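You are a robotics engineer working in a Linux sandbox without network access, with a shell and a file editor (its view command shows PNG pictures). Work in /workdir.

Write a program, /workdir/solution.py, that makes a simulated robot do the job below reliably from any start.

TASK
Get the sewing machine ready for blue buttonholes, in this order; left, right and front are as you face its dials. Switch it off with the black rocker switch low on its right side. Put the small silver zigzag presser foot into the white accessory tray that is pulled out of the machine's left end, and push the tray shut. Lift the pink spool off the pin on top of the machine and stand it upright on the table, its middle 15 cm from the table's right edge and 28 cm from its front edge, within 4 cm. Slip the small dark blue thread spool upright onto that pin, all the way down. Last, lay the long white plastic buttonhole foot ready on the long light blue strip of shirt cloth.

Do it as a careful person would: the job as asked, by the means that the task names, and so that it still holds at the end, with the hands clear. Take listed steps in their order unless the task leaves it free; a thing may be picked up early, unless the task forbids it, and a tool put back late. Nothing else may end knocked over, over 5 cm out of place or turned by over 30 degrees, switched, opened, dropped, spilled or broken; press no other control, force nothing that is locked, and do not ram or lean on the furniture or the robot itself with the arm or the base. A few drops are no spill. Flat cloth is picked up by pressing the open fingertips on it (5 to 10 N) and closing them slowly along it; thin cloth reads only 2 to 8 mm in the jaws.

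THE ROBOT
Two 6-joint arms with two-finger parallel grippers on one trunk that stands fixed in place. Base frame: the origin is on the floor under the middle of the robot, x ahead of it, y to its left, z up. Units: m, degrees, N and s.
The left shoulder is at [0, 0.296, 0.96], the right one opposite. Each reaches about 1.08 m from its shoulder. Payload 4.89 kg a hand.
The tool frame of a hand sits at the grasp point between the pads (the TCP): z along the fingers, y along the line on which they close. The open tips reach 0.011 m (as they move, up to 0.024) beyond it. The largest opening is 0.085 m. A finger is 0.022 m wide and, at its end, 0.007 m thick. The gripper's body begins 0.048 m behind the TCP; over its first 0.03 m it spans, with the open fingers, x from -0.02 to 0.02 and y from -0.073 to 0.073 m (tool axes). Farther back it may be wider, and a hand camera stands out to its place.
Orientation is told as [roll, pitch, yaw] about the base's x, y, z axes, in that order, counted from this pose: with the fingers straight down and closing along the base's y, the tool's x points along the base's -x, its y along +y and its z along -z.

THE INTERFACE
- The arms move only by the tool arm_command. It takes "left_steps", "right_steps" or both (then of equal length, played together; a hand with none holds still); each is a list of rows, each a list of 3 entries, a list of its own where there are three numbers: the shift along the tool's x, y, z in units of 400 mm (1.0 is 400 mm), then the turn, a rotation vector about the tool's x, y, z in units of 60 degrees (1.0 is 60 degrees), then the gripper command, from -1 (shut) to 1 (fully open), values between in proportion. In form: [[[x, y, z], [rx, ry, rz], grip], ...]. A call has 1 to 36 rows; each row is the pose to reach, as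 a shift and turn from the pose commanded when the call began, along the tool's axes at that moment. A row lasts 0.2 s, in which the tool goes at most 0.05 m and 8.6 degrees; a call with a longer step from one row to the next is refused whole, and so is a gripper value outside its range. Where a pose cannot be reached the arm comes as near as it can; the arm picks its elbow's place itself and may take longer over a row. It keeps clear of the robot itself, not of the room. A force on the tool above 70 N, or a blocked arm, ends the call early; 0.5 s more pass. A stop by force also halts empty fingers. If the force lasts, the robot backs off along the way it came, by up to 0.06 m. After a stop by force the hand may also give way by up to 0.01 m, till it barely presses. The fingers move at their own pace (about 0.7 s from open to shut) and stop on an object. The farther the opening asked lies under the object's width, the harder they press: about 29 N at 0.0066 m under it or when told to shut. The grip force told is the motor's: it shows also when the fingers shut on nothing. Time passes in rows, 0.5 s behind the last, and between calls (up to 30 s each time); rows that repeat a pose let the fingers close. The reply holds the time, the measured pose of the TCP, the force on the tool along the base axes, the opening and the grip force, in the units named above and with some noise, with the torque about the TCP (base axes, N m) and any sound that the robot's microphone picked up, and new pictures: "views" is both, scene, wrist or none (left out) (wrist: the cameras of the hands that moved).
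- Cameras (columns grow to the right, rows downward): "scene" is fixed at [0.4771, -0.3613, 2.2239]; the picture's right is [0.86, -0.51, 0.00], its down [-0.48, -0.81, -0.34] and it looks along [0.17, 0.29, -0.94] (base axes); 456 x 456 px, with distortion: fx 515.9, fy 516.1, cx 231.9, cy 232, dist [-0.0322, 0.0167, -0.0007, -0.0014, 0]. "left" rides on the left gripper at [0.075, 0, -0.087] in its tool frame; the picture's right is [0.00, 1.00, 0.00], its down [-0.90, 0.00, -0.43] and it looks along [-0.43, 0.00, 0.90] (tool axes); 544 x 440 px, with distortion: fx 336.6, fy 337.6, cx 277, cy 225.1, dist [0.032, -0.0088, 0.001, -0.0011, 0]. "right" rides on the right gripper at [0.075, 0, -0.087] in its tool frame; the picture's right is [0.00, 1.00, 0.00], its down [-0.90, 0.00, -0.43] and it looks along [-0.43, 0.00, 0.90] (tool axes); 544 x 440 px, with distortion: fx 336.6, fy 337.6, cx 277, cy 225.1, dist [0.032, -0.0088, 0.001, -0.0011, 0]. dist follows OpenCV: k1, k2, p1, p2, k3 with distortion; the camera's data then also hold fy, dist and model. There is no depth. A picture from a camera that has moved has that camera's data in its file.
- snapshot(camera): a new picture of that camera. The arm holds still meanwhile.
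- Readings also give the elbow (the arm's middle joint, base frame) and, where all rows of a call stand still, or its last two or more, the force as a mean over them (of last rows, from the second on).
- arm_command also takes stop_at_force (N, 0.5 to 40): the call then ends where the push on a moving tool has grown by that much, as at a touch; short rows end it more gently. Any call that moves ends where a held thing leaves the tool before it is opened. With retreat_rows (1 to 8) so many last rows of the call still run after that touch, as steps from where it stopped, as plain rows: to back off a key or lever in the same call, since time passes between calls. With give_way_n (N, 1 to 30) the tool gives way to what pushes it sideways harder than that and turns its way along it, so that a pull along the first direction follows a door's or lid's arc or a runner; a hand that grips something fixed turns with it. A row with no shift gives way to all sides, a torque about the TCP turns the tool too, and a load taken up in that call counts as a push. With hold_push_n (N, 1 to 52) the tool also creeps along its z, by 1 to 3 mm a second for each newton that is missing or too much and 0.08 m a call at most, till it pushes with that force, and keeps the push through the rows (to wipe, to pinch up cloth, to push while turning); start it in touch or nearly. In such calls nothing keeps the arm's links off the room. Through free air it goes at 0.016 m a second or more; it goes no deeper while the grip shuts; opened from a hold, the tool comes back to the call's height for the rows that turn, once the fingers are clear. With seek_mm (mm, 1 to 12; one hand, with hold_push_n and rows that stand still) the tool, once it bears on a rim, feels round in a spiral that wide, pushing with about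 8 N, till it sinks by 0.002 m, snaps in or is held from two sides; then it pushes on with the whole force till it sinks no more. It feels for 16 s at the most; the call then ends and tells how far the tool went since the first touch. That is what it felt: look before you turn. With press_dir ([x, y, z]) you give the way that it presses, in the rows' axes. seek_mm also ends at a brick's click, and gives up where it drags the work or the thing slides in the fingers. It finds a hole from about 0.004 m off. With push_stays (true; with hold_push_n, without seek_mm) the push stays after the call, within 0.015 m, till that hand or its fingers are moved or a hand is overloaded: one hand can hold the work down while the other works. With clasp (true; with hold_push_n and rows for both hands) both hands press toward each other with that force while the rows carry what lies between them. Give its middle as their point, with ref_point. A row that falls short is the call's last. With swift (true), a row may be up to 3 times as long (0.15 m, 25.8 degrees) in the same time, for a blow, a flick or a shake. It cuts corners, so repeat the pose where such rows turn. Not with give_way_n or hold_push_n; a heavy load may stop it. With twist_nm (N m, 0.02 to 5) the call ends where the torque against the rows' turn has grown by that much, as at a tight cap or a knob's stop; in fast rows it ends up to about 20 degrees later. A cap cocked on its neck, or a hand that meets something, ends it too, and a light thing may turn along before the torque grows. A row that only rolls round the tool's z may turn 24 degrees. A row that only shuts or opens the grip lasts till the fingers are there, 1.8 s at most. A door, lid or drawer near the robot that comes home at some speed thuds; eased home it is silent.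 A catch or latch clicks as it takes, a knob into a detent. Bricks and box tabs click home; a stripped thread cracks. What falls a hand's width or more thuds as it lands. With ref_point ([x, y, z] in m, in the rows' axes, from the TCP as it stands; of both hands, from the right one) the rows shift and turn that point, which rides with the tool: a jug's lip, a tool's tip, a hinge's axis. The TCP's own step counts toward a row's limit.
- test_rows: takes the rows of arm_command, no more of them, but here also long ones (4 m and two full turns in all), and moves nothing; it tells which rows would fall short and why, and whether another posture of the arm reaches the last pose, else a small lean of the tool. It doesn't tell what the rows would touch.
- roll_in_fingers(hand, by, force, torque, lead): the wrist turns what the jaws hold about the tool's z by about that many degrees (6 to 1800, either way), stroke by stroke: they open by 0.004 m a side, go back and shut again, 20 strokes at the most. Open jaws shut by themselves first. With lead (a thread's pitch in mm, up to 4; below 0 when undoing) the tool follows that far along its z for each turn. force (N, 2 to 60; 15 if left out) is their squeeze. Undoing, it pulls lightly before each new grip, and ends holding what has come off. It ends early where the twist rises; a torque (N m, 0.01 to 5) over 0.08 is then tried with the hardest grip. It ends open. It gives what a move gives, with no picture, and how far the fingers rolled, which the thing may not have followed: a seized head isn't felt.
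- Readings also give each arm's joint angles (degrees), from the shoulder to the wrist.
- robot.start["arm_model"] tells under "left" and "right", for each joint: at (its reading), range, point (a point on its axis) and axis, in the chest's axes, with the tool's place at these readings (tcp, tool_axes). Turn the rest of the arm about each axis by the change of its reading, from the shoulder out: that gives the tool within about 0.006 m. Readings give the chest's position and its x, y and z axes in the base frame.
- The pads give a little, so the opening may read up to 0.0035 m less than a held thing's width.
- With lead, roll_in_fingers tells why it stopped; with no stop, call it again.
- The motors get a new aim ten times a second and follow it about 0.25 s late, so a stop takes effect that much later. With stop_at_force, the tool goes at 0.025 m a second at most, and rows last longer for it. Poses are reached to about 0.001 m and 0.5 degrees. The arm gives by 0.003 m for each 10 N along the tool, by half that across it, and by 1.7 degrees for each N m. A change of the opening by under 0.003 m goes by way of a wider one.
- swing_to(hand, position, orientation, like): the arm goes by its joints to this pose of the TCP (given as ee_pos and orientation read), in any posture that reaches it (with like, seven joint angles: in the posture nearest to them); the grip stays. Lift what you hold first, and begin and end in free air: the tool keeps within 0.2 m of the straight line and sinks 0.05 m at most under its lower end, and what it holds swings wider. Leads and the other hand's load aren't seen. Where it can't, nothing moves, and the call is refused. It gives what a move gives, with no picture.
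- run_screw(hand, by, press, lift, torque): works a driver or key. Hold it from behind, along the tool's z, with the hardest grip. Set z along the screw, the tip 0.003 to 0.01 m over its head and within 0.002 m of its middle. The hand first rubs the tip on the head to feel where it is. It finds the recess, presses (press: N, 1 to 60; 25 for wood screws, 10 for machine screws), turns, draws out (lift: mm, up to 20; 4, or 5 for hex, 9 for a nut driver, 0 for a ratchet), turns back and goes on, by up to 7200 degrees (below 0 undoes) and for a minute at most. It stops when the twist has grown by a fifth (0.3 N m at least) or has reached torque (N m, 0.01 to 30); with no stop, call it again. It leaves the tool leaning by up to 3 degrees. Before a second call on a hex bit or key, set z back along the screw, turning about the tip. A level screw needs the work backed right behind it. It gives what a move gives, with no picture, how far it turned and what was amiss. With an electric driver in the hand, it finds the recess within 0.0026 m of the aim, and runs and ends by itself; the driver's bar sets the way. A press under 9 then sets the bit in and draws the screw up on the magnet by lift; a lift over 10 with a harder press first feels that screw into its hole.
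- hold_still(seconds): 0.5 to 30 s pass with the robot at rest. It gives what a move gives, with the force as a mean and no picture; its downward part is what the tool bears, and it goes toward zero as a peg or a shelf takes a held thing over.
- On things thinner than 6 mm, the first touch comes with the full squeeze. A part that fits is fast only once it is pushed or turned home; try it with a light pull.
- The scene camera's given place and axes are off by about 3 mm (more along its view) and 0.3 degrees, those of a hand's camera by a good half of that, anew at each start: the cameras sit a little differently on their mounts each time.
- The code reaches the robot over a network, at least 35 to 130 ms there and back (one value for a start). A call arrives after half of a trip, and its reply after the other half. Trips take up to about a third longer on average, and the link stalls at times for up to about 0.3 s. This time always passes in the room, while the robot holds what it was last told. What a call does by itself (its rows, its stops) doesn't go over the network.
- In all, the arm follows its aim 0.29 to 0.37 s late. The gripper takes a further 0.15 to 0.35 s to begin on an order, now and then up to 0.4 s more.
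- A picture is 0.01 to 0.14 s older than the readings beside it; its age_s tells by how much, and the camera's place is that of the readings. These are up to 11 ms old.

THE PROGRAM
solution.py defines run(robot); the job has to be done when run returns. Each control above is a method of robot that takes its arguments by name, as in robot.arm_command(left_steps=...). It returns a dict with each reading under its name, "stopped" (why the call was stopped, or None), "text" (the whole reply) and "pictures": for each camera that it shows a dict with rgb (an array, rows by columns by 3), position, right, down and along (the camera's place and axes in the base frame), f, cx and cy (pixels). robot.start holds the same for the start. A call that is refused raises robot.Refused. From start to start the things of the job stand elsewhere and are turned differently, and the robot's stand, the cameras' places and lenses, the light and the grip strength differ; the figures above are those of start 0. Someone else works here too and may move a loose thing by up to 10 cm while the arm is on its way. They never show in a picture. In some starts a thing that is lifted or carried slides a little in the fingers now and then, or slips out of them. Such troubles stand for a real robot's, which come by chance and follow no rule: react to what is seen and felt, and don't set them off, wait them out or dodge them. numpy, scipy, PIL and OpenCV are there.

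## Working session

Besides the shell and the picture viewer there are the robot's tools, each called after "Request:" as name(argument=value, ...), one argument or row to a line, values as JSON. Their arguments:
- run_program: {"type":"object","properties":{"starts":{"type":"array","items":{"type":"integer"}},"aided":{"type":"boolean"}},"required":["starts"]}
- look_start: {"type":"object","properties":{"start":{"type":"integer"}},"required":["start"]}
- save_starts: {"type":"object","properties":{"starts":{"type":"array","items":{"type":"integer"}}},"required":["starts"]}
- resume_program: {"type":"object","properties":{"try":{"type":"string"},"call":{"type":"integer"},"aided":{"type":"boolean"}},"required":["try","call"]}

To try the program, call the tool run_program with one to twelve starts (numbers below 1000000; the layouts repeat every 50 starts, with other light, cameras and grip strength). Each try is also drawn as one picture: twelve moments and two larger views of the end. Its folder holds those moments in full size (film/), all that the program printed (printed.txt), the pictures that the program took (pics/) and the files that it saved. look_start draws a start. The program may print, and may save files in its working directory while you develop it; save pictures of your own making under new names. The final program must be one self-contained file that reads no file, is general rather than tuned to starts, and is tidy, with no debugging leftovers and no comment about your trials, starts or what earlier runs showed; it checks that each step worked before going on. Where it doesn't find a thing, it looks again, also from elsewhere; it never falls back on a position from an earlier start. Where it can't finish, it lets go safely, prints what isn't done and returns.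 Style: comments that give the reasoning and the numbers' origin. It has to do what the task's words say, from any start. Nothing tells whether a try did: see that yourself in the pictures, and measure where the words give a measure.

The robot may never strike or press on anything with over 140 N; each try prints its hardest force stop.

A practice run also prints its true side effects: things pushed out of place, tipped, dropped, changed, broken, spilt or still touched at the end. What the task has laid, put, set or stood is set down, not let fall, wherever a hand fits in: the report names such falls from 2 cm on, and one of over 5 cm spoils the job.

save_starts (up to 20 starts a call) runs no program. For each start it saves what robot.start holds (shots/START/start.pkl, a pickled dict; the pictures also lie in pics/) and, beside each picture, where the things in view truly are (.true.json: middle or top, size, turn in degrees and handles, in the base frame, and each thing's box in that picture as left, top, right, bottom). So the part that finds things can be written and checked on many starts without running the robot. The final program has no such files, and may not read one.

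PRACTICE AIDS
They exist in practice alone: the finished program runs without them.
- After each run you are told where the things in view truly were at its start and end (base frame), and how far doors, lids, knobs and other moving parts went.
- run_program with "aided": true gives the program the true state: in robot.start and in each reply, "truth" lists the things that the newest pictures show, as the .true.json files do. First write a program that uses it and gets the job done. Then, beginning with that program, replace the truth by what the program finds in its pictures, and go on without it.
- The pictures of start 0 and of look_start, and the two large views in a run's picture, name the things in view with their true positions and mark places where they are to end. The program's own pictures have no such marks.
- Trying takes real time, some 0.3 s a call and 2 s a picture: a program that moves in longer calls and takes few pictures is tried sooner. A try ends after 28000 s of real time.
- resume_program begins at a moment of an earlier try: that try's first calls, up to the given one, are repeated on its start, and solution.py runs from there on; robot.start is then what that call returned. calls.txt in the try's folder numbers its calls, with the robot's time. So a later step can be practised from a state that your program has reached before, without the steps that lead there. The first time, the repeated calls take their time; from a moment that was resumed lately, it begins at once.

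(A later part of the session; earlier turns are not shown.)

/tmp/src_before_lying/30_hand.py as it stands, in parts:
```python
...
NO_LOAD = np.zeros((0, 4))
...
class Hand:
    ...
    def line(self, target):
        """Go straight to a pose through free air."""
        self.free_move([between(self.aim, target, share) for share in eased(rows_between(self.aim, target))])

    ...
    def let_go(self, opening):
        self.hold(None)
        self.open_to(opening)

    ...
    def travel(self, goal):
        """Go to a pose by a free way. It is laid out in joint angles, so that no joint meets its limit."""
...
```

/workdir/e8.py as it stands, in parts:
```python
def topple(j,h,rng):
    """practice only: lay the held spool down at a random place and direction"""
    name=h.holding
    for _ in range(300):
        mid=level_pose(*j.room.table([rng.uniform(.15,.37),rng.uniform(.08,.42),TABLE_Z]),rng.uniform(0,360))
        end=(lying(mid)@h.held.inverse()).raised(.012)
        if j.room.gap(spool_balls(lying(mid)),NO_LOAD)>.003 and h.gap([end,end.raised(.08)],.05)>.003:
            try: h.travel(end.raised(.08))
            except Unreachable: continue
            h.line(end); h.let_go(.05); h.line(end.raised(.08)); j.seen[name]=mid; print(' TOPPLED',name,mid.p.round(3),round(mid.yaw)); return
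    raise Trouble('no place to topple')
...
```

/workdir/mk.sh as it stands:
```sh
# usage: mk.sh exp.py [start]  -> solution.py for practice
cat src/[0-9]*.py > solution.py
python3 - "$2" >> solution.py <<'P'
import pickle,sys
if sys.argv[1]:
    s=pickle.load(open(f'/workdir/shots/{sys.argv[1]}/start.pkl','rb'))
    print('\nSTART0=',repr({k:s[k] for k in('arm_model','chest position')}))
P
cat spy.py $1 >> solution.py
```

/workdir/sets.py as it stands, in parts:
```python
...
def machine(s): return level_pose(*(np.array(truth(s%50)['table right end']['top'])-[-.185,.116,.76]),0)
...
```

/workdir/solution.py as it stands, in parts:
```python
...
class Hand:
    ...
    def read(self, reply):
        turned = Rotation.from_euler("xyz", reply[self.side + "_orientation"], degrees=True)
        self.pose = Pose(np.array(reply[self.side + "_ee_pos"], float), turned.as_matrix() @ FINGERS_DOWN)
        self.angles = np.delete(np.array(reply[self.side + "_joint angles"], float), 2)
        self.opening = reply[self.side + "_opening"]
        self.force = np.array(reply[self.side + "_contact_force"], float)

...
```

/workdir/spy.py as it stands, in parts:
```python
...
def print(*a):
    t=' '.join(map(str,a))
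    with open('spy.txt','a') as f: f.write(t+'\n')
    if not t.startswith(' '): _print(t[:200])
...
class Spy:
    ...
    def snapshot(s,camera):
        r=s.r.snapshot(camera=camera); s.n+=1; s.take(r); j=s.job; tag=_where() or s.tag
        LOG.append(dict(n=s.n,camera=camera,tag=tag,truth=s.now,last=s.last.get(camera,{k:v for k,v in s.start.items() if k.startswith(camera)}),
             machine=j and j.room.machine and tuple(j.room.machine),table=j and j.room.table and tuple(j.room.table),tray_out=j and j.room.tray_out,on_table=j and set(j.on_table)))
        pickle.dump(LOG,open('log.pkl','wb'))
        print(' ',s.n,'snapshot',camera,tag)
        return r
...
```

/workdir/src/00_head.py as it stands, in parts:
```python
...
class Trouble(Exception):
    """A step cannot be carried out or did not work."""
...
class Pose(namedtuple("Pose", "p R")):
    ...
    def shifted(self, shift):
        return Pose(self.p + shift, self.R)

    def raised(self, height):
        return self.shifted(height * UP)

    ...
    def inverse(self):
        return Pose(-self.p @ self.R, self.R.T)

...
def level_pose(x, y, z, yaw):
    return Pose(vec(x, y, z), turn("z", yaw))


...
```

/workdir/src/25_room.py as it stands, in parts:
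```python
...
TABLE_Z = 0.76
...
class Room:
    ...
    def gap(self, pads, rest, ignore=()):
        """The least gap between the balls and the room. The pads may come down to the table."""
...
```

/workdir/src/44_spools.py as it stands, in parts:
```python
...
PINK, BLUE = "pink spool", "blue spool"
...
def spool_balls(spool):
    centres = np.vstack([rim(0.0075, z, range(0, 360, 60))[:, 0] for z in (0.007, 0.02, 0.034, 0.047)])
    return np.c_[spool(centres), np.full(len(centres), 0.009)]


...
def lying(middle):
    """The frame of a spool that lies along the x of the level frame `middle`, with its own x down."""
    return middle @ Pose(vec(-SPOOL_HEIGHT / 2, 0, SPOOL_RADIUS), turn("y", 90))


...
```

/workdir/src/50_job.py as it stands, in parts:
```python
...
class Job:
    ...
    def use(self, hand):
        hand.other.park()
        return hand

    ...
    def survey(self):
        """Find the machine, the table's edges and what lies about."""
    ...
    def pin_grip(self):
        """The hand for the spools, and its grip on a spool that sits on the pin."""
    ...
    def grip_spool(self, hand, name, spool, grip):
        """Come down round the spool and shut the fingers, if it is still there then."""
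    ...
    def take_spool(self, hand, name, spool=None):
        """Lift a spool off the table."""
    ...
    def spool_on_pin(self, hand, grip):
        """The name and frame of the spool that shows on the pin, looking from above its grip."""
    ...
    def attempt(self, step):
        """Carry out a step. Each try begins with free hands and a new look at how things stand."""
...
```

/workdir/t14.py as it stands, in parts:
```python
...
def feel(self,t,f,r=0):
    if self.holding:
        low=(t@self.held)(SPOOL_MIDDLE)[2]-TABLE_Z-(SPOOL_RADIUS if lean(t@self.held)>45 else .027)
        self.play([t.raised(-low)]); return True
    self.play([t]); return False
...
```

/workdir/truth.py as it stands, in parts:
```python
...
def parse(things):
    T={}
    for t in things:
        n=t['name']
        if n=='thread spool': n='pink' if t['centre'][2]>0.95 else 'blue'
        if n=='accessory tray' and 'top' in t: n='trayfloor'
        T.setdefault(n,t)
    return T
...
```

```bash
cd /workdir; cat src/40_machine.py src/42_parts.py src/44_spools.py
```

```text
# ---------------------------------------------------------------------------------------------
# Seeing the hand camera's mount, the machine and the table
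# ---------------------------------------------------------------------------------------------

def finger_edges():
    """Edges of the wide open fingers in the tool's frame, measured in the hand cameras' pictures."""
    edges = []
    for s in (-1, 1):
        edges += [edge((-0.011, s * 0.04274, -0.025), (-0.011, s * 0.04274, 0.004), (0, -s, 0), 10),
                  edge((-0.011, s * 0.0435, -0.0262), (-0.011, s * 0.0455, -0.0262), (0, 0, -1), 4),
                  edge((0.011, s * 0.0447, -0.0264), (0.011, s * 0.0477, -0.0264), (0, 0, 1), 4),
                  edge((0.011, s * 0.0441, -0.025), (0.011, s * 0.0441, 0.004), (0, s, 0), 10),
                  edge((0.011, s * 0.04926, -0.025), (0.011, s * 0.04926, -0.001), (0, -s, 0), 10),
                  edge((-0.006, s * 0.0427, 0.011), (0.005, s * 0.0427, 0.011), (0, -s, 0), 6),
                  edge((0.009, s * 0.0433, 0.0104), (0.009, s * 0.0445, 0.0104), (0, 0, 1), 4)]
    return np.concatenate(edges)


def find_mount_error(picture):
    """How the camera sits off its given place (by up to 4 mm), told by where the open fingers show."""
    edges = finger_edges()

    def error(values):
        return Pose(values[:3], spin(values[3:]))

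    def outline(values):
        return picture.pixels(edges, CAMERA_MOUNT @ error(values))

    # The fingers are about 0.1 m from the camera, where 4 mm make 14 pixels.
    shifts = [vec(x, y, 0, 0, 0, 0) for x, y in itertools.product(np.arange(-0.0048, 0.005, 0.0006), repeat=2)]
    start = max(shifts, key=lambda values: step_across(picture.shade, outline(values), 1.5).clip(max=2).sum())
    fit = fit_outline([(picture.shade, 0.5, outline)], start, [0.001, 0.001, 0.002, 0.15, 0.15, 0.15], [5, 3, 2], 0.6)
    return error(fit.values) if fit.support > 0.6 else None


# The outline of the purple L round the dials, in the machine's frame.
PANEL_X = -0.081
PANEL_EDGES = np.concatenate([
    edge((PANEL_X, 0.115, 1.0395), (PANEL_X, -0.05, 1.0395), (0, 0, 1), 24),
    edge((PANEL_X, 0.1235, 0.985), (PANEL_X, 0.1235, 1.031), (0, 1, 0), 10),
    edge((PANEL_X, 0.115, 0.9755), (PANEL_X, 0.032, 0.9755), (0, 0, -1), 12),
    edge((PANEL_X, 0.0174, 0.897), (PANEL_X, 0.0174, 0.962), (0, 1, 0), 12),
    edge((PANEL_X, 0.009, 0.8876), (PANEL_X, -0.05, 0.8876), (0, 0, -1), 10),
    edge((PANEL_X, -0.0585, 0.897), (PANEL_X, -0.0585, 1.031), (0, -1, 0), 22)])


def find_machine(pictures):
    """The machine's frame, from pictures that show its front."""
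    # Search all that the arms could reach for purple just inside the L and white just outside it.
    # The white dials and lettering inside begin 6 mm from its edge.
    at, outward = PANEL_EDGES[::2, 0], unit(PANEL_EDGES[::2, 2] - PANEL_EDGES[::2, 0])
    probes = np.stack([at - 0.003 * outward, at + 0.01 * outward])
    places = np.array(list(itertools.product(np.arange(0.55, 1.2, 0.006), np.arange(-0.5, 0.5, 0.006), [0])))
    purples = [cv2.GaussianBlur(picture.purple().astype(np.float32), (0, 0), 1.5) for picture in pictures]
    best = (0, None)
    for yaw in range(-24, 25, 8):
        points = places[:, None, None] + probes @ turn("z", yaw).T
        score = 0
        for picture, purple in zip(pictures, purples):
            found = nearest(purple, picture.pixels(points)).mean(axis=2)
            score = score + found[:, 0] - found[:, 1]
        if score.max() > best[0]:
            best = (score.max(), level_pose(*places[score.argmax()], yaw))
    return fit_machine(pictures, best[1], [8, 5, 3, 2]) if best[0] > 0.25 else None


def fit_machine(pictures, guess, reaches):
    def frame(values):
        return level_pose(values[0], values[1], 0, values[2])

    views = []
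    for picture in pictures:
        shown = PANEL_EDGES[picture.shows(guess(PANEL_EDGES[:, 0]))]
        if len(shown):
            views.append((picture.shade, 0.8, lambda values, p=picture, e=shown: p.pixels(frame(values)(e))))
    fit = fit_outline(views, [*guess.p[:2], guess.yaw], [0.01, 0.01, 5], reaches)
    return frame(fit.values) if fit.support > 0.6 else None


class Colours:
    """Masks of the things' colours. They are judged against the table's wood in the same picture,
    which takes out the camera's brightness and colour cast."""

    def __init__(self, picture, machine):
        pixels = picture.pixels(machine(grid(np.arange(-0.5, -0.1, 0.01), np.arange(-0.06, 0.9, 0.01), TABLE_Z)))
        pixels = pixels[nearest(picture.free, pixels) > 0]
        if len(pixels) < 10:
            raise Trouble("the table is not in the picture")
        # The wood is the darker part of what shows there.
        greys = sample(picture.grey, pixels)
        pixels = pixels[greys <= 1.5 * np.percentile(greys, 20)]
        blue, red = picture.ratio(2, 0), picture.ratio(0, 1)
        self.light = picture.grey / np.median(sample(picture.grey, pixels))
        bluer, redder = blue - np.median(sample(blue, pixels)), red - np.median(sample(red, pixels))
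        # Against the wood, the cloth reads 0.5 to 0.65 bluer and white plastic under 0.35; white
        # that is clipped reads as no colour at all.
        self.cloth = (bluer > 0.4) & (blue > 0.04) & (self.light > 1.7)
        self.white = (self.light > 2.0) & ~self.cloth & (redder < 0.25)
        self.thread = {PINK: redder > 0.3, BLUE: bluer > 0.85}   # they read about 0.6 and 1.1


def find_table(pictures, machine):
    """The table's frame, from pictures taken at different places over it.

    An edge is a straight step in brightness that falls on the same line at the table's height in
    two pictures; the floor's joints and shadows lie deeper and do not."""
    bare = [picture.free & ~cv2.dilate(np.uint8(Colours(picture, machine).cloth), np.ones((9, 9))) for picture in pictures]

    def strongest(axis, offsets, spans):
        best = (0.0, None)
        for yaw in np.arange(-4, 4.1, 0.5):
            frame = machine @ level_pose(0, 0, TABLE_Z, yaw)
            points = frame(offsets[:, None, None] * np.eye(3)[axis] + spans[:, None] * np.eye(3)[1 - axis])
            steps = []
            for picture, usable in zip(pictures, bare):
                pixels = picture.pixels(points)
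                shade = np.ma.array(sample(picture.shade, pixels), mask=nearest(usable, pixels) == 0)
                step = shade[4:] - shade[:-4]
                # The median passes over whatever lies along a part of the line; 18 cm of it must show.
                steps.append(np.abs(np.ma.median(step, axis=1).filled(0)) * (step.count(axis=1) >= 18))
            second = np.sort(steps, axis=0)[-2]
            if second.max() > best[0]:
                best = (second.max(), frame.R[:, axis], frame(offsets[second.argmax() + 2] * np.eye(3)[axis]))
        return best

    # The machine stands at the table's back and near its right end. The robot's own plate is about
    # as high as the table, so the search begins 4 cm ahead of that.
    nearest_x = max(-0.7, ROBOT_BOXES[0, 1] + 0.04 - machine.p[0])
    front = strongest(0, np.arange(nearest_x, -0.25, 0.001), np.arange(-0.05, 0.5, 0.01))
    right = strongest(1, np.arange(-0.3, 0.0, 0.001), np.arange(-0.45, -0.1, 0.01))
    if min(front[0], right[0]) < 0.3:
        return None
    x, y = np.linalg.solve([front[1][:2], right[1][:2]], [front[1] @ front[2], right[1] @ right[2]])
    return level_pose(x, y, 0, azimuth_of(front[1]))
# ---------------------------------------------------------------------------------------------
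# Seeing the rocker and the tray
# ---------------------------------------------------------------------------------------------

def find_rocker(picture, machine):
    """The place of the rocker's O and whether the machine is on, from a slanted view; or None."""
    step = 0.00025
    backs, ups = np.arange(-0.016, 0.016, step), np.arange(-0.016, 0.028, step)
    points = machine(SWITCH_OFF + grid(backs, ups)[..., [0, 2, 1]])
    face = np.float32(sample(picture.shade, picture.pixels(points)))
    # The white marks' strokes are under 3 mm wide, so an opening that wide leaves the bare rocker.
    bare = cv2.morphologyEx(face, cv2.MORPH_OPEN, disc(7))
    black = cv2.erode(np.uint8(bare < (bare.min() + np.percentile(bare, 80)) / 2), disc(3))
    marks = (face - bare) * black
    _, _, stats, centres = cv2.connectedComponentsWithStats(np.uint8(marks > 0.5 * marks.max()))
    largest = 1 + np.argsort(stats[1:, cv2.CC_STAT_AREA])[-2:]
    if len(largest) < 2:
        return None
    (o_up, o_back), (i_up, i_back) = sorted(step * centres[largest], key=lambda centre: centre[0])
    if not 0.009 < i_up - o_up < 0.016:   # the marks are 12.5 mm apart
        return None
    # Seen from the front, the half that stands out of the wall seems to lie farther back.
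    return machine(SWITCH_OFF + vec(backs[0] + o_back, 0, ups[0] + o_up)), o_back > i_back


# The upper edges of the tray's end cap that show against the table, with the tray shut.
TRAY_END_EDGE = edge((-0.08, TRAY_SHUT_Y, 0.843), (0.01, TRAY_SHUT_Y, 0.843), (0, -1, 0), 19)
TRAY_BACK_EDGE = edge((0.019, 0.247, 0.843), (0.019, 0.278, 0.843), (-1, 0, 0), 10)


def find_tray(picture, machine):
    """How far the tray's end lies back (x) and out (y) of its shut place, seen from above; or None."""
    def outline(values):
        return picture.pixels(machine(np.vstack([TRAY_END_EDGE, TRAY_BACK_EDGE]) + [*values, 0]))

    def evidence(out):
        samples = outline([0, out])[:len(TRAY_END_EDGE)]
        return np.median(step_across(picture.shade, samples, 2) * nearest(picture.free, samples[:, 0]))

    out = max(np.arange(-0.01, TRAY_TRAVEL + 0.015, 0.0005), key=evidence)
    fit = fit_outline([(picture.shade, 1.0, outline)], [0, out], [0.002, 0.002], [5, 3], 1.5)
    return fit.values if fit.support > 0.5 else None


def bin_change(before, after, machine):
    """The area of the tray's bin (m2) that looks different in two pictures from one place."""
    step = 0.0005
    points = machine(grid(np.arange(*BIN_X, step), np.arange(*BIN_Y, step), BIN_FLOOR_Z + 0.01))
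    a, b = (np.float32(np.log(sample(p.grey, p.pixels(points)) + 8)) for p in (before, after))
    # A shift of a pixel is no change: compare with the range of the neighbourhood.
    b -= np.median(b - a)
    change = np.maximum(b - cv2.dilate(a, disc(2)), cv2.erode(a, disc(2)) - b)
    changed = cv2.morphologyEx(np.uint8(change > 0.15), cv2.MORPH_CLOSE, disc(4))
    return cv2.morphologyEx(changed, cv2.MORPH_OPEN, disc(4)).sum() * step ** 2


# ---------------------------------------------------------------------------------------------
# Seeing a spool
# ---------------------------------------------------------------------------------------------
# A spool's frame lies in the middle of its underside, with z along its axis.

PINK, BLUE = "pink spool", "blue spool"
THREAD_RADIUS = {PINK: 0.0138, BLUE: 0.0124}


def spool_balls(spool):
    centres = np.vstack([rim(0.0075, z, range(0, 360, 60))[:, 0] for z in (0.007, 0.02, 0.034, 0.047)])
    return np.c_[spool(centres), np.full(len(centres), 0.009)]


def thread_tint(picture, name):
    """A channel that is high on this spool's thread and about zero on white and grey."""
    return picture.ratio(0, 1) if name == PINK else picture.ratio(2, 0)


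def flange_edges(facing):
    """The top flange and its hole. Of the flange's rim the upper edge shows on the far side, and
    the lower one on the side `facing` the camera."""
    angles = np.arange(0, 360, 10)
    flange = rim(SPOOL_RADIUS, SPOOL_HEIGHT - FLANGE / 2, angles)
    flange[..., 2] -= 0.3 * FLANGE * np.cos(np.radians(angles - facing))[:, None]
    return np.vstack([flange, rim(HOLE_RADIUS, SPOOL_HEIGHT, angles[::2], False)])


def fit_flange(picture, guess, spread, reaches=(4, 2)):
    """A spool's frame from its top flange alone; it keeps the axis of `guess`. None if none is there."""
    edges = guess(flange_edges(azimuth_of(guess.local(picture.camera.p))))
    edges = edges[picture.shows(edges[:, 0])]
    if len(edges) < 36:
        return None
    fit = fit_outline([(picture.shade, 0.5, lambda shift: picture.pixels(edges + shift))], np.zeros(3), spread, reaches)
    return guess.shifted(fit.values) if fit.support > 0.55 else None


def seek_flange(picture, guess, within):
    """A spool's frame, where its top may lie some way to the side of the guess."""
    edges = guess(flange_edges(azimuth_of(guess.local(picture.camera.p))))
    steps = np.arange(-within, within + 1e-6, 0.0007)
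    shifts = grid(steps, steps).reshape(-1, 3) @ guess.R.T
    shift = max(shifts, key=lambda s: step_across(picture.shade, picture.pixels(edges + s), 2.5).clip(max=3).sum())
    return fit_flange(picture, guess.shifted(shift), [0.004] * 3, (8, 4, 2))


def fit_held_spool(picture, guess, name):
    """The frame of a spool between the fingers, where it may have slid and turned; or None.

    The flange gives the top. The place where the thread ends on the lower flange gives the axis."""
    guess = seek_flange(picture, guess, 0.012)
    if guess is None:
        return None
    facing = azimuth_of(guess.local(picture.camera.p))
    flange, thread = flange_edges(facing), rim(THREAD_RADIUS[name], FLANGE, facing + np.linspace(-55, 55, 23))
    tint, top = thread_tint(picture, name), SPOOL_HEIGHT * UP

    def frame(values):
        axes = guess.R @ spin([*values[3:], 0])
        return Pose(guess(top) + values[:3] - axes @ top, axes)

    across = heading(facing + 90)[:2]
    start = max((np.r_[0, 0, 0, angle * across] for angle in np.arange(-20, 20.1, 0.5)),
                key=lambda values: np.median(step_across(tint, picture.pixels(frame(values)(thread)), 2.5)))
    fit = fit_outline([(picture.shade, 0.5, lambda values: picture.pixels(frame(values)(flange))),
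                       (tint, 0.08, lambda values: picture.pixels(frame(values)(thread)))],
                      start, [0.003, 0.003, 0.003, 5, 5], [6, 3, 2])
    return frame(fit.values) if fit.support > 0.55 else None


def lying(middle):
    """The frame of a spool that lies along the x of the level frame `middle`, with its own x down."""
    return middle @ Pose(vec(-SPOOL_HEIGHT / 2, 0, SPOOL_RADIUS), turn("y", 90))


def end_for_end(spool):
    return spool @ Pose(SPOOL_HEIGHT * UP, turn("x", 180))


def fit_lying_spool(picture, guess, name):
    """A lying spool's frame from the outline of its thread, close to a guess; or None."""
    middle = level_pose(*guess(SPOOL_MIDDLE)[:2], TABLE_Z, azimuth_of(guess.R[:, 2]))
    eye, radius = lying(middle).local(picture.camera.p), THREAD_RADIUS[name]
    facing = azimuth_of(eye)
    sides = np.vstack([edge(radius * out + 0.012 * UP, radius * out + 0.042 * UP, -out, 12)
                       for out in (heading(facing - 88), heading(facing + 88))])
    ends = []
    for z, inward in ((0.003, 1), (SPOOL_HEIGHT - 0.003, -1)):
        # Seen from beyond an end, that flange's rim hides the last of the thread.
        ends.append(rim(SPOOL_RADIUS if inward * (eye[2] - z) < 0 else radius, z, facing + np.linspace(-45, 45, 10)))
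        ends[-1][:, 2] = ends[-1][:, 0] + 1e-4 * inward * UP

    def frame(values):
        return lying(middle @ level_pose(values[0], values[1], 0, values[2]))

    def outline(values):
        """The colour bleeds over its edge, so the thread's width is fitted too."""
        return picture.pixels(frame(values)(np.vstack([sides * [1 + values[3], 1 + values[3], 1]] + ends)))

    fit = fit_outline([(thread_tint(picture, name), 0.08, outline)], np.zeros(4), [0.005, 0.003, 5, 0.06], [10, 5, 3], 1.5)
    return frame(fit.values) if fit.support > 0.7 else None


def label_contrast(picture, spool):
    """How much darker than their ground the marks on the spool's top end are; None if that does not show."""
    spool = seek_flange(picture, spool, 0.003)
    if spool is None:
        return None
    face = [rim(radius, SPOOL_HEIGHT, range(0, 360, 5))[:, 0] for radius in np.arange(0.0065, 0.0116, 0.001)]
    greys = sample(picture.grey, picture.pixels(spool(face)))
    # A line of print spans 70 degrees at most; shading is wider.
    return np.percentile(1 - greys / grey_closing(greys, size=(1, 15), mode="wrap"), 95)


def spool_name(picture, spool):
    """Which spool this is, by the thread on its side against its white flange; None if that does not show."""
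    facing = azimuth_of(spool.local(picture.camera.p))
    side = picture.pixels(spool([rim(0.012, z, facing + vec(-30, 0, 30))[:, 0] for z in np.arange(0.005, 0.04, 0.005)]))
    white = picture.pixels(spool(rim(0.009, SPOOL_HEIGHT, range(0, 360, 20))[:, 0]))
    # The pink reads about 0.8 over the white and the blue 0.7; wood stays under 0.25.
    for name in THREAD_RADIUS:
        tint = thread_tint(picture, name)
        if np.percentile(sample(tint, side), 75) - np.median(sample(tint, white)) > 0.38:
            return name
    return None
```

```bash
cd /workdir; cat src/45_things.py; cat spy.py; cat ev.sh; cat runlog.py
```

```text
# ---------------------------------------------------------------------------------------------
# Seeing the loose things on the table
# ---------------------------------------------------------------------------------------------
# A foot's frame lies on the table under its middle, with x along it. Its parts are rectangles
# (x from, x to, y from, y to) in millimetres, measured on rectified pictures of it.

ZIGZAG, BUTTONHOLE, CLOTH = "zigzag foot", "buttonhole foot", "cloth"
BODY = {ZIGZAG: [(-15.5, 15.5, -8, 8)],
        BUTTONHOLE: [(-53.5, 53.5, 7, 10.4), (-53.5, 53.5, -10.4, -7),    # the rails
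                     (-53.5, -21, -7, 7), (17, 53.5, -7, 7),              # between them, beside the window
                     (-72, -53.5, -8, 8),                                 # the button guide
                     (-31, -25, -14.5, -10), (-9, -4, -14.5, -10)]}       # two tabs on one rail
CLOTH_SIZE = vec(0.24, 0.09)
MARGIN = 6   # mm of bare ground round a foot that count in the search for it
ZIGZAG_EDGES = np.concatenate([edge((-0.0145, s * 0.008, 0.002), (0.0145, s * 0.008, 0.002), (0, -s, 0), 20) for s in (-1, 1)]
                              + [edge((s * 0.0155, -0.007, 0.002), (s * 0.0155, 0.007, 0.002), (-s, 0, 0), 10) for s in (-1, 1)])


def foot_balls(foot, name):
    """Balls in the foot's corners and along its sides."""
    points = [(x, y, 3) for x0, x1, y0, y1 in BODY[name] for y in {min(y0 + 3, y1 - 3), max(y0 + 3, y1 - 3)}
              for x in np.linspace(x0 + 3, x1 - 3, math.ceil((x1 - x0) / 7))]
    return np.c_[foot(np.array(points) / 1000), np.full(len(points), 0.004)]


def thing_balls(name, frame):
    return foot_balls(frame, name) if name in BODY else spool_balls(frame)


def stencil(body):
    """A mask with one pixel a millimetre, indexed by x and y, with the thing's middle at its centre."""
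    half = math.ceil(np.abs(body).max() + MARGIN) + 2
    x, y = np.ogrid[-half:half + 1, -half:half + 1]
    return np.clip(sum(np.clip(np.minimum(x - x0, x1 - x) + 0.5, 0, 1) * np.clip(np.minimum(y - y0, y1 - y) + 0.5, 0, 1)
                       for x0, x1, y0, y1 in body), 0, 1).astype(np.float32)


def matches(feature, mask, margin, yaws, count):
    """Where a map is high under a mask and low in a margin round it: the best (x, y, yaw), in map
    pixels and degrees."""
    border = cv2.dilate(mask, disc(margin)) - mask
    kernel = mask / mask.sum() - border / border.sum()
    centre = (len(mask) // 2,) * 2
    scores = np.array([cv2.filter2D(feature, -1, cv2.warpAffine(kernel, cv2.getRotationMatrix2D(centre, yaw, 1), mask.shape),
                                    borderType=cv2.BORDER_CONSTANT) for yaw in yaws])
    best, found = scores.max(axis=0), []
    for _ in range(count):
        x, y = np.unravel_index(best.argmax(), best.shape)
        found.append((x, y, yaws[scores[:, x, y].argmax()]))
        cv2.circle(best, (int(y), int(x)), 3 * margin, -1, -1)
    return found


class TableView:
    """The frames of the loose things that one picture shows on the table, by name, in `things`."""

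    def __init__(self, picture, room, names):
        self.picture, self.room = picture, room
        self.colours = Colours(picture, room.machine)
        # Maps have one pixel a millimetre. They cover 0.6 by 0.65 m of the table, round where the camera looks.
        middle = room.table.local(picture.on_plane(picture.centre, TABLE_Z * UP))
        self.corner = room.table @ level_pose(*np.clip(middle[:2] - 0.35, 0, [0.15, 0.6]), TABLE_Z, 0)
        self.points = self.corner(grid(np.arange(600) / 1000, np.arange(650) / 1000))
        self.blank = np.zeros(self.points.shape[:2], np.uint8)   # 1 on what is already accounted for
        self.projections = {}
        self.things = {name: spool for name, spool in self.find_upright_spools().items() if name in names}
        for name, find in ((PINK, lambda: self.find_lying_spool(PINK)), (BLUE, lambda: self.find_lying_spool(BLUE)),
                           (CLOTH, self.find_cloth), (BUTTONHOLE, self.find_buttonhole_foot), (ZIGZAG, self.find_zigzag_foot)):
            frame = find() if name in names and name not in self.things else None
            if frame is not None:
                self.things[name] = frame

    def map(self, channel, height):
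        """The channel as it would look from straight above if all lay at this height; 0 where that is hidden."""
        picture = self.picture
        if height not in self.projections:
            points = self.points + height * UP
            in_sight = np.uint8(self.room.in_sight(picture.camera.p, points[2::5, 2::5]))
            self.projections[height] = np.float32(picture.pixels(points)), cv2.resize(in_sight, self.blank.shape[::-1])
        pixels, in_sight = self.projections[height]
        shown = cv2.remap(picture.free, pixels, None, cv2.INTER_NEAREST) & in_sight & ~self.blank
        fine = picture.focal[0] * 0.001 / (picture.camera.p[2] - TABLE_Z)
        return cv2.remap(cv2.GaussianBlur(np.float32(channel), (0, 0), 0.45 * max(fine, 1)), pixels, None, cv2.INTER_LINEAR) * shown

    def frame(self, x, y, yaw):
        return self.corner @ level_pose(x / 1000, y / 1000, 0, yaw)

    def mean(self, feature, frame, part):
        """The mean of a map over a rectangle of a thing's frame."""
        x0, x1, y0, y1 = part
        points = frame(grid(np.arange(x0, x1 + 0.1), np.arange(y0, y1 + 0.1)) / 1000)
        return nearest(feature, self.corner.local(points)[..., 1::-1] * 1000).mean()

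    def covered(self, frame, body):
        x, y, _ = np.moveaxis(1000 * frame.local(self.points), -1, 0)
        return np.any([(x0 <= x) & (x <= x1) & (y0 <= y) & (y <= y1) for x0, x1, y0, y1 in body], axis=0)

    def search(self, feature, mask, yaws, count):
        """The frames where a map best matches a mask: first roughly, at half the size, then to the degree."""
        def halved(image, first=0):
            return cv2.GaussianBlur(image, (0, 0), 0.8)[first::2, first::2]

        half = len(mask) // 2 + 4
        for x, y, yaw in matches(halved(feature), halved(mask, half % 2), MARGIN // 2, yaws, count):
            patch = cv2.getRectSubPix(feature, (2 * half + 1,) * 2, (2.0 * y, 2.0 * x))
            dx, dy, yaw = matches(patch, mask, MARGIN, np.arange(yaw - 10, yaw + 10.1), 1)[0]
            yield self.frame(2 * x + dx - half, 2 * y + dy - half, yaw)

    def find_upright_spools(self):
        """A white disc with a dark hole at the spool's height, and thread of one colour below it."""
        picture = self.picture
        white = self.map(self.colours.white, SPOOL_HEIGHT)
        radius = np.hypot(*np.ogrid[-22:23, -22:23]) / 1000
        spools = {}
        for x, y, _ in matches(white, np.float32((radius > HOLE_RADIUS) & (radius < SPOOL_RADIUS)), 5, [0], 4):
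            spool = fit_flange(picture, self.frame(x, y, 0), [0.003, 0.003, 1e-5])
            if spool is not None:
                spools.setdefault(spool_name(picture, spool), spool)
                picture.hide(spool([rim(SPOOL_RADIUS + 0.002, z, range(0, 360, 30))[:, 0] for z in (0, SPOOL_HEIGHT)]))
        return spools

    def find_lying_spool(self, name):
        """A patch of the thread's colour and size, 50 by 27 mm, that the spool's outline fits."""
        thread = cv2.morphologyEx(np.uint8(self.map(self.colours.thread[name], SPOOL_RADIUS) > 0.5), cv2.MORPH_OPEN, disc(4))
        count, labels = cv2.connectedComponents(thread)
        for label in range(1, count):
            centre, size, angle = cv2.minAreaRect(np.float32(np.argwhere(labels == label)))
            if 40 < max(size) < 75 and 18 < min(size) < 45:
                spool = fit_lying_spool(self.picture, lying(self.frame(*centre, angle + 90 * (size[0] < size[1]))), name)
                if spool is not None:
                    return spool
        return None

    def find_cloth(self):
        """The box round the light blue, if it has the strip's size. The strip's sides wave by 1 cm."""
        cloth = cv2.morphologyEx(np.uint8(self.map(self.colours.cloth, 0.002) > 0.5), cv2.MORPH_OPEN, disc(4))
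        _, labels, stats, _ = cv2.connectedComponentsWithStats(cloth)
        pieces = np.flatnonzero(stats[:, cv2.CC_STAT_AREA] > 2000)[1:]   # the foot may cut it in two
        if not len(pieces):
            return None
        centre, size, angle = cv2.minAreaRect(np.float32(np.argwhere(np.isin(labels, pieces))))
        if np.abs(vec(max(size), min(size)) / 1000 - CLOTH_SIZE).max() > 0.03:
            return None
        cloth = self.frame(*centre, angle + 90 * (size[0] < size[1]))
        around = cloth(grid(np.linspace(-0.13, 0.13, 14), np.linspace(-0.055, 0.055, 6)))
        return cloth if self.picture.shows(around).mean() > 0.95 else None   # else there may be more of it

    def find_buttonhole_foot(self):
        white = self.map(self.colours.white, 0.004)
        for foot in self.search(white, stencil(BODY[BUTTONHOLE]), np.arange(0, 360, 6), 3):
            solid = min(self.mean(white, foot, part) for part in
                        ((-70, -55, -6, 6), (-50, -24, -8, 8), (20, 51, -8, 8), (-18, 14, 8, 9), (-18, 14, -9, -8)))
            beside = max(self.mean(white, foot, part) for part in ((-50, 50, 15, 18), (0, 50, -18, -15), (-14, 10, -2, 2)))
            if solid > 0.55 and beside < 0.4:
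                self.blank = cv2.dilate(np.uint8(self.covered(foot, BODY[BUTTONHOLE])), disc(3))
                return foot
        return None

    def find_zigzag_foot(self):
        """The steel mirrors the room, so it has no colour of its own. It shows as a busy patch on the
        smooth wood or cloth, and its straight sides tell it from the bobbin and the buttons."""
        picture = self.picture
        smooth = cv2.GaussianBlur(np.log(picture.grey + 20), (0, 0), 1.0)
        slopes = np.gradient(smooth)[::-1]
        # The wood's grain slopes by 0.01 a pixel, the foot's edges by 0.04 to 0.2.
        white = self.map(self.colours.white, 0.002)
        busy = np.maximum(self.map(np.clip(np.hypot(*slopes) / 0.02 - 1, 0, 1), 0.002), white)
        busy = cv2.morphologyEx(busy, cv2.MORPH_CLOSE, disc(4))
        blur = 3000 * (picture.camera.p[2] - TABLE_Z) / picture.focal[0]   # an edge is busy for 3 pixels to each side

        def across_and_along(foot):
            at, along, normal = directions(picture.pixels(foot(ZIGZAG_EDGES)))
            slope = np.stack([sample(s, at) for s in slopes], axis=1)
            return np.abs(np.sum(slope * normal, axis=1)), np.abs(np.sum(slope * along, axis=1))

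        def sharpness(foot):
            across, along = across_and_along(foot)
            return np.mean(np.sqrt(across) - np.sqrt(along))

        feet = []
        for foot in self.search(busy, stencil(BODY[ZIGZAG] + blur * vec(-1, 1, -1, 1)), np.arange(0, 180, 10), 10):
            x, y = 17.5 + blur, 10 + blur
            ends, sides = [(-x - 6, -x, -12, 12), (x, x + 6, -12, 12)], [(-13, 13, y, y + 3), (-13, 13, -y - 3, -y)]
            beside = sorted(self.mean(busy, foot, part) for part in ends + sides)
            # It may have a neighbour on one side, but what goes on white past an end is the buttonhole foot.
            if (self.mean(busy, foot, (-15, 15, -7, 7)) < 0.6 or beside[2] > 0.4
                    or max(self.mean(white, foot, part) for part in ends) > 0.15
                    or not picture.shows(foot(1.3 * ZIGZAG_EDGES[:, 0])).all()):
                continue
            for step in (1, 0.5):
                foot = max((foot @ level_pose(step * dx / 1000, step * dy / 1000, 0, step * yaw) for dx, dy, yaw in
                            itertools.product(range(-2, 3), range(-1, 2), range(-6, 7, 3))), key=sharpness)
            across, along = across_and_along(foot)
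            doubt = 0.12 * (max(self.mean(white, foot, part) for part in sides) > 0.15)   # it may be that foot's end
            feet.append((np.mean((across > 0.02) & (across > 2 * along)) - doubt, foot))
        # The foot shows an edge along 0.7 to 0.95 of this outline, other things along 0.6 at most.
        share, foot = max(feet, key=lambda option: option[0], default=(0, None))
        return foot if share > 0.65 else None
# ---- development only ----
import pickle,sys,time,traceback
LOG=[]
_print=print
def print(*a):
    t=' '.join(map(str,a))
    with open('spy.txt','a') as f: f.write(t+'\n')
    if not t.startswith(' '): _print(t[:200])
def _where():
    return '/'.join(f.name for f in traceback.extract_stack() if hasattr(Job,f.name) and f.name not in('attempt','__init__','note','use'))
class Spy:
    def __init__(s,robot):
        s.r=robot; s.start={**globals().get('START0',{}),**robot.start}; s.Refused=robot.Refused; s.T={}; s.take(robot.start); s.n=0; s.last={}; s.job=None
    def take(s,r):
        th=r.get('truth')
        if isinstance(th,dict): th=th['things']
        s.now=th
        for t in th or []:
            n=t['name']
            if n=='thread spool':
                s.T['spools']=[u for u in th if u['name']==n]; continue
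            if n=='accessory tray' and 'top' in t: n='trayfloor'
            s.T[n]=t
    def arm_command(s,**k):
        r=s.r.arm_command(**k); s.n+=1; h='left' if 'left_steps' in k else 'right'
        extra=[l for l in r['text'].split('\n') if not l.startswith(('left_','right_','time_s','chest'))]
        st=(r['stopped'] or ''); st='TOUCH' if 'as much as was asked' in st else st[:110]
        print(' ',s.n,r['time_s'],h[0],len(k[h+'_steps']),*[f'{a[:4]}={b}' for a,b in k.items() if 'steps' not in a and 'dir' not in a],r[h+'_ee_pos'],r[h+'_orientation'],'F',r[h+'_contact_force'],'w',r[h+'_opening'],st,*[l for l in extra if 'heard' in l or 'seek' in l or 'felt' in l or 'short' in l],_where().split('/')[-1])
        s.watch(r)
        s.last[h]={k:v for k,v in r.items() if k.startswith(h)}
        return r
    def watch(s,r):
        th=r.get('truth') or []
        if isinstance(th,dict): th=th['things']
        old=s.__dict__.setdefault('old',{})
        for n in ('zigzag presser foot','white buttonhole foot','shirt placket strip','thread spool'):
            now=[(t['centre'],t.get('tilt')) for t in th if t['name']==n]
            for c,tl in now:
                far=min(np.linalg.norm(np.array(c)-r[h+'_ee_pos']) for h in('left','right') if h+'_ee_pos' in r)
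                if n in old and old[n] and len(old[n])>=len(now) and min(np.linalg.norm(np.array(c)-o[0]) for o in old[n])>.004 and far>.05: print('   ! MOVED',n,old[n],'->',c,tl)
            if len(now)>=len(old.get(n,[])): old[n]=now
    def test_rows(s,**k):
        r=s.r.test_rows(**k); s.n+=1
        if 'every row' not in r['text']: print(' ',s.n,'TEST',r['text'][:250])
        return r
    def snapshot(s,camera):
        r=s.r.snapshot(camera=camera); s.n+=1; s.take(r); j=s.job; tag=_where() or s.tag
        LOG.append(dict(n=s.n,camera=camera,tag=tag,truth=s.now,last=s.last.get(camera,{k:v for k,v in s.start.items() if k.startswith(camera)}),
             machine=j and j.room.machine and tuple(j.room.machine),table=j and j.room.table and tuple(j.room.table),tray_out=j and j.room.tray_out,on_table=j and set(j.on_table)))
        pickle.dump(LOG,open('log.pkl','wb'))
        print(' ',s.n,'snapshot',camera,tag)
        return r
    tag=''
def _r(v):
    if isinstance(v,Pose): return f'P{v.p.round(4).tolist()} yaw {v.yaw:.1f} lean {np.degrees(v.R[:2,2]).round(1).tolist()}'
    if isinstance(v,np.ndarray): return str(v.round(4).tolist())
    if isinstance(v,(tuple,list)): return '('+', '.join(_r(x) for x in v)+')'
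    if isinstance(v,dict): return '{'+', '.join(f'{k}: {_r(x)}' for k,x in v.items())+'}'
    return str(v)
def _trace(name):
    f=globals()[name]
    def g(*a,**k):
        t=time.process_time(); v=f(*a,**k); print('   =',name,_r(v),f'{time.process_time()-t:.1f}s'); return v
    globals()[name]=g
for _n in('find_mount_error','fit_machine','find_table','find_rocker','find_tray','bin_change','fit_held_spool','label_contrast'): _trace(_n)
NAMES={ZIGZAG:'zigzag presser foot',BUTTONHOLE:'white buttonhole foot',CLOTH:'shirt placket strip'}
ORACLE=set()
_note=Job.note
def note(self,picture):
    t0=time.process_time(); things=_note(self,picture); spy=self.left.robot; out=[]
    for name in self.on_table:
        ts=[t for t in spy.now or [] if t['name']==NAMES.get(name,'thread spool') and t['centre'][2]<.9]
        f=things.get(name)
        if name in ORACLE and ts and picture.shows(np.array(ts[0]['centre'])):
            things[name]=level_pose(*ts[0]['centre'][:2],TABLE_Z,ts[0]['yaw']-90); self.place(name,things[name])
        if f is None: out.append(f'{name[:4]} -'+('?' if ts else '')); continue
        if not ts: out.append(f'{name[:4]} {f.p[:2].round(4)} {f.yaw:.0f}'+' LYING'*(lean(f)>45)); continue
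        mid=f(SPOOL_MIDDLE) if name in THREAD_RADIUS else f.p
        t=min(ts,key=lambda t:distance(np.array(t['centre']),f.p))
        out.append(f"{name[:4]} {f.p[:2].round(3)} err {((mid-t['centre'])[:2]*1000).round(1)}"+(f" LYING {azimuth_of(f.R[:,2]):.0f} (tilt {t['tilt']})" if lean(f)>45 else f" tilt {t['tilt']}" if t.get('tilt') else '')+(f" {(f.yaw-t['yaw']+180)%180-90:.0f}" if name in BODY else ''))
    print('   = note',' | '.join(sorted(out)),f'{time.process_time()-t0:.1f}s')
    return things
Job.note=note
_init=Job.__init__
def init(self,robot): _init(self,robot); robot.job=self
Job.__init__=init
_run=run
def run(robot): _run(Spy(robot))
# ev.sh before after dirs...
B=$1; A=$2; shift; shift
for d in "$@"; do if grep -q "^Trouble\|^Stopped" $d/spy.txt; then echo "== $d"; sed 's/  */ /g' $d/spy.txt | grep -v "snapshot" | sed 's/stopped in row \([0-9]*\) ([a-z]* hand):/row \1/; s/; the commanded pose.* / /' | cut -c1-190 | grep -B$B -A$A "^Trouble\|^Stopped"; fi; done
import pickle,glob,os
def runlog(d):
    L=pickle.load(open(d+'/log.pkl','rb'))
    fs=[f[:-4] for f in sorted(glob.glob(d+'/pics/*.png'),key=lambda f:int(os.path.basename(f).split('_')[0])) if not os.path.basename(f).startswith('000_')]
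    for l,f in zip(L,fs): l['path']=f
    return [l for l in L if 'path' in l]
if __name__=='__main__':
    import sys,cv2
    from mont import mont
    L=runlog(sys.argv[1]); ims=[]
    for l in L:
        if any(k in l['tag'] for k in sys.argv[4:]) or len(sys.argv)<5:
            im=cv2.imread(l['path']+'.png'); cv2.putText(im,os.path.basename(l['path'])+' '+l['tag'],(4,16),0,.55,(0,255,255),1,cv2.LINE_AA); ims.append(im)
    mont(ims,int(sys.argv[2]),'v/a.png',float(sys.argv[3])); print(len(ims))
```

```bash
cd /workdir; sed -i 's/end=(lying(mid)@h.held.inverse()).raised(.012)/end=(lying(mid)@h.held.inverse()).raised(.006)/' e8.py; bash mk.sh e8.py; python3 -c "import ast;ast.parse(open('solution.py').read())"
```

```text
(no output)
```

Request:
run_program(
  starts=[4],
  aided=true,
)

```text
start 4: the program crashed; ended at 56 s after 29 calls; force stops 0; side effects: spool pink is still touched; picture: runs/021_start4/film.png
truly, at the start (base frame, m): power switch middle [0.774, -0.099, 0.818], turned to 12.0 degrees (shut -12.0, open 12.0); zigzag presser foot middle [0.469, 0.261, 0.763], turned 127.0 degrees; accessory tray top [0.779, 0.262, 0.782], turned -90.0 degrees; accessory tray middle [0.771, 0.304, 0.812], slid to 0.1 (shut 0.0, open 0.1); thread spool middle [0.82, -0.026, 1.081], turned -59.0 degrees; table right end top [0.635, 0.09, 0.76], turned -90.0 degrees; thread spool middle [0.535, 0.048, 0.787], turned -60.0 degrees; spool pin top [0.82, -0.026, 1.054], turned -90.0 degrees; white buttonhole foot middle [0.61, 0.138, 0.764], turned 129.0 degrees; shirt placket strip middle [0.382, 0.115, 0.761]; stitch dial middle [0.731, -0.046, 1.0], turned to -60.0 degrees (shut -100.0, open 100.0); winder spindle middle [0.776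, -0.056, 1.06], turned to -0.0 degrees (shut 0.0, open 360.0); bobbin winder middle [0.776, -0.049, 1.056], slid to 0.0 (shut 0.0, open 0.01)
truly, at the end (base frame, m): power switch middle [0.774, -0.099, 0.818], turned to 12.0 degrees (shut -12.0, open 12.0); zigzag presser foot middle [0.469, 0.261, 0.763], turned 127.0 degrees; accessory tray top [0.779, 0.262, 0.782], turned -90.0 degrees; accessory tray middle [0.771, 0.304, 0.812], slid to 0.1 (shut 0.0, open 0.1); thread spool middle [0.82, -0.026, 1.148], turned -59.0 degrees; table right end top [0.635, 0.09, 0.76], turned -90.0 degrees; thread spool middle [0.535, 0.048, 0.787], turned -60.0 degrees; spool pin top [0.82, -0.026, 1.054], turned -90.0 degrees; white buttonhole foot middle [0.61, 0.138, 0.764], turned 129.0 degrees; shirt placket strip middle [0.382, 0.115, 0.761]; winder spindle middle [0.776, -0.056, 1.06], turned to -0.0 degrees (shut 0.0, open 360.0); bobbin winder middle [0.776, -0.049, 1.056], slid to 0.0 (shut 0.0, open 0.01); stitch dial middle [0.731, -0.046, 1.0], turned to -60.0 degrees (shut -100.0, open 100.0); thread tension dial middle [0.734, 0.113, 1.008], turned to -0.0 degrees (shut -50.0, open 50.0); thread take-up lever middle [0.752, 0.148, 1.025], turned to 0.0 degrees (shut 0.0, open 48.0); stitch length dial middle [0.731, -0.046, 0.928], turned to 45.0 degrees (shut -90.0, open 90.0)
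truly, parts that move: power switch turns from -12 (shut) to 12 (open) degrees: 12 at the start, 12 to 12 on the way, 12 at the end; accessory tray slides from 0 (shut) to 100 (open) mm: 100 at the start, 100 to 100 on the way, 100 at the end; stitch dial turns from -100 (shut) to 100 (open) degrees: -60 at the start, -60 to -60 on the way, -60 at the end; winder spindle turns from 0 (shut) to 360 (open) degrees: -0 at the start, -0 to -0 on the way, -0 at the end; bobbin winder slides from 0 (shut) to 10 (open) mm: 0 at the start, 0 to 0 on the way, 0 at the end; thread tension dial turns from -50 (shut) to 50 (open) degrees: -0 at the start, -0 to -0 on the way, -0 at the end; reverse key slides from 0 (shut) to 3 (open) mm: -0 at the start, -0 to -0 on the way, -0 at the end; hand wheel turns from 0 (shut) to 360 (open) degrees: 0 at the start, 0 to 0 on the way, -0 at the end
Traceback (most recent call last):
  File "solution.py", line 2127, in run
    topple(j,h,rng); j.attempt(j.correct_pink_spool); tilts()
    ~~~~~~^^^^^^^^^
  File "solution.py", line 2118, in topple
    raise Trouble('no place to topple')
<run_path>.Trouble: no place to topple
```

```bash
cd /workdir; cat > e8.py <<'E'
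def topple(j,h,rng):
    """practice only: lay the held spool down at a random place and direction"""
    name=h.holding
    for up in (.003,.006,.009,.012):
      for _ in range(120):
        mid=level_pose(*j.room.table([rng.uniform(.15,.37),rng.uniform(.08,.42),TABLE_Z]),rng.uniform(0,360))
        end=(lying(mid)@h.held.inverse()).raised(up)
        if j.room.gap(spool_balls(lying(mid)),NO_LOAD)>.003 and h.gap([end,end.raised(.08)],.036)>.001:
            try: h.travel(end.raised(.08))
            except Unreachable: continue
            h.line(end); h.feel(end.raised(-.012),2.0); h.let_go(.034); h.line(h.aim); h.let_go(.05); h.line(end.raised(.08)); j.seen[name]=mid; print(' TOPPLED',name,up,mid.p.round(3),round(mid.yaw)); return
    raise Trouble('no place to topple')
def run(robot):
    r=Spy(robot); j=Job(r); j.survey(); rng=np.random.default_rng(int(j.room.machine.p[0]*1e5))
    h,g=j.pin_grip()
    def tilts(): r.snapshot(camera='scene'); print('tilts',[t['tilt'] for t in r.now if t['name']=='thread spool'])
    _,spool=j.spool_on_pin(h,g)
    j.grip_spool(h,PINK,spool,g.shifted((spool.p-j.room.machine.p)*[1,1,0])); h.feel(h.aim.raised(.067),10,.005)
    for k in range(2):
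        if k: j.attempt(lambda:j.take_spool(j.use(h),PINK))
        topple(j,h,rng); j.attempt(j.correct_pink_spool); tilts()
    for k in range(3):
        j.attempt(lambda:j.take_spool(j.use(h),BLUE)); tilts(); topple(j,h,rng)
    j.attempt(j.mount_blue_spool); tilts()
E
bash mk.sh e8.py
```

```text
(no output)
```

Request:
run_program(
  starts=[4],
  aided=true,
)

```text
start 4: the program crashed; ended at 71 s after 33 calls; force stops 0; side effects: spool pink tipped; picture: runs/022_start4/film.png
truly, at the start (base frame, m): power switch middle [0.774, -0.099, 0.818], turned to 12.0 degrees (shut -12.0, open 12.0); zigzag presser foot middle [0.469, 0.261, 0.763], turned 127.0 degrees; accessory tray top [0.779, 0.262, 0.782], turned -90.0 degrees; accessory tray middle [0.771, 0.304, 0.812], slid to 0.1 (shut 0.0, open 0.1); thread spool middle [0.82, -0.026, 1.081], turned -59.0 degrees; table right end top [0.635, 0.09, 0.76], turned -90.0 degrees; thread spool middle [0.535, 0.048, 0.787], turned -60.0 degrees; spool pin top [0.82, -0.026, 1.054], turned -90.0 degrees; white buttonhole foot middle [0.61, 0.138, 0.764], turned 129.0 degrees; shirt placket strip middle [0.382, 0.115, 0.761]; stitch dial middle [0.731, -0.046, 1.0], turned to -60.0 degrees (shut -100.0, open 100.0); winder spindle middle [0.776, -0.056, 1.06], turned to -0.0 degrees (shut 0.0, open 360.0); bobbin winder middle [0.776, -0.049, 1.056], slid to 0.0 (shut 0.0, open 0.01)
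truly, at the end (base frame, m): power switch middle [0.774, -0.099, 0.818], turned to 12.0 degrees (shut -12.0, open 12.0); zigzag presser foot middle [0.469, 0.261, 0.763], turned 127.0 degrees; accessory tray top [0.779, 0.262, 0.782], turned -90.0 degrees; accessory tray middle [0.771, 0.304, 0.812], slid to 0.1 (shut 0.0, open 0.1); thread spool middle [0.595, 0.088, 0.777], turned -129.0 degrees; table right end top [0.635, 0.09, 0.76], turned -90.0 degrees; thread spool middle [0.535, 0.048, 0.787], turned -60.0 degrees; spool pin top [0.82, -0.026, 1.054], turned -90.0 degrees; white buttonhole foot middle [0.608, 0.139, 0.764], turned 127.0 degrees; shirt placket strip middle [0.382, 0.115, 0.761]; button guide plate middle [0.563, 0.107, 0.763], slid to 0.012 (shut 0.012, open 0.028); speed slider middle [0.733, -0.046, 0.867], slid to 0.0 (shut -0.015, open 0.015); stitch length dial middle [0.731, -0.046, 0.928], turned to 45.0 degrees (shut -90.0, open 90.0); buttonhole foot carriage middle [0.627, 0.156, 0.762], slid to -0.0 (shut 0.0, open 0.034); sewing machine middle [0.792, 0.08, 0.937], turned -90.0 degrees; stitch dial middle [0.731, -0.046, 1.0], turned to -60.0 degrees (shut -100.0, open 100.0)
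truly, parts that move: power switch turns from -12 (shut) to 12 (open) degrees: 12 at the start, 12 to 12 on the way, 12 at the end; accessory tray slides from 0 (shut) to 100 (open) mm: 100 at the start, 100 to 100 on the way, 100 at the end; stitch dial turns from -100 (shut) to 100 (open) degrees: -60 at the start, -60 to -60 on the way, -60 at the end; winder spindle turns from 0 (shut) to 360 (open) degrees: -0 at the start, -0 to -0 on the way, -0 at the end; bobbin winder slides from 0 (shut) to 10 (open) mm: 0 at the start, 0 to 0 on the way, 0 at the end; thread tension dial turns from -50 (shut) to 50 (open) degrees: -0 at the start, -0 to -0 on the way, -0 at the end; reverse key slides from 0 (shut) to 3 (open) mm: -0 at the start, -0 to -0 on the way, -0 at the end; hand wheel turns from 0 (shut) to 360 (open) degrees: 0 at the start, 0 to 0 on the way, -0 at the end
Traceback (most recent call last):
  File "solution.py", line 2128, in run
    topple(j,h,rng); j.attempt(j.correct_pink_spool); tilts()
    ~~~~~~^^^^^^^^^
  File "solution.py", line 2118, in topple
    h.line(end); h.feel(end.raised(-.012),2.0); h.let_go(.034); h.line(h.aim); h.let_go(.05); h.line(end.raised(.08)); j.seen[name]=mid; print(' TOPPLED',name,up,mid.p.round(3),round(mid.yaw)); return
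    ~~~~~~^^^^^
  File "solution.py", line 626, in line
    self.free_move([between(self.aim, target, share) for share in eased(rows_between(self.aim, target))])
    ~~~~~~~~~~~~~~^^^^^^^^^^^^^^^^^^^^^^^^^^^^^^^^^^^^^^^^^^^^^^^^^^^^^^^^^^^^^^^^^^^^^^^^^^^^^^^^^^^^^^^
  File "solution.py", line 620, in free_move
    stopped = self.play(poses)
  File "solution.py", line 612, in play
    raise Slipped(name, self.pose.p)
<run_path>.Slipped: the pink spool slipped out of the fingers
```

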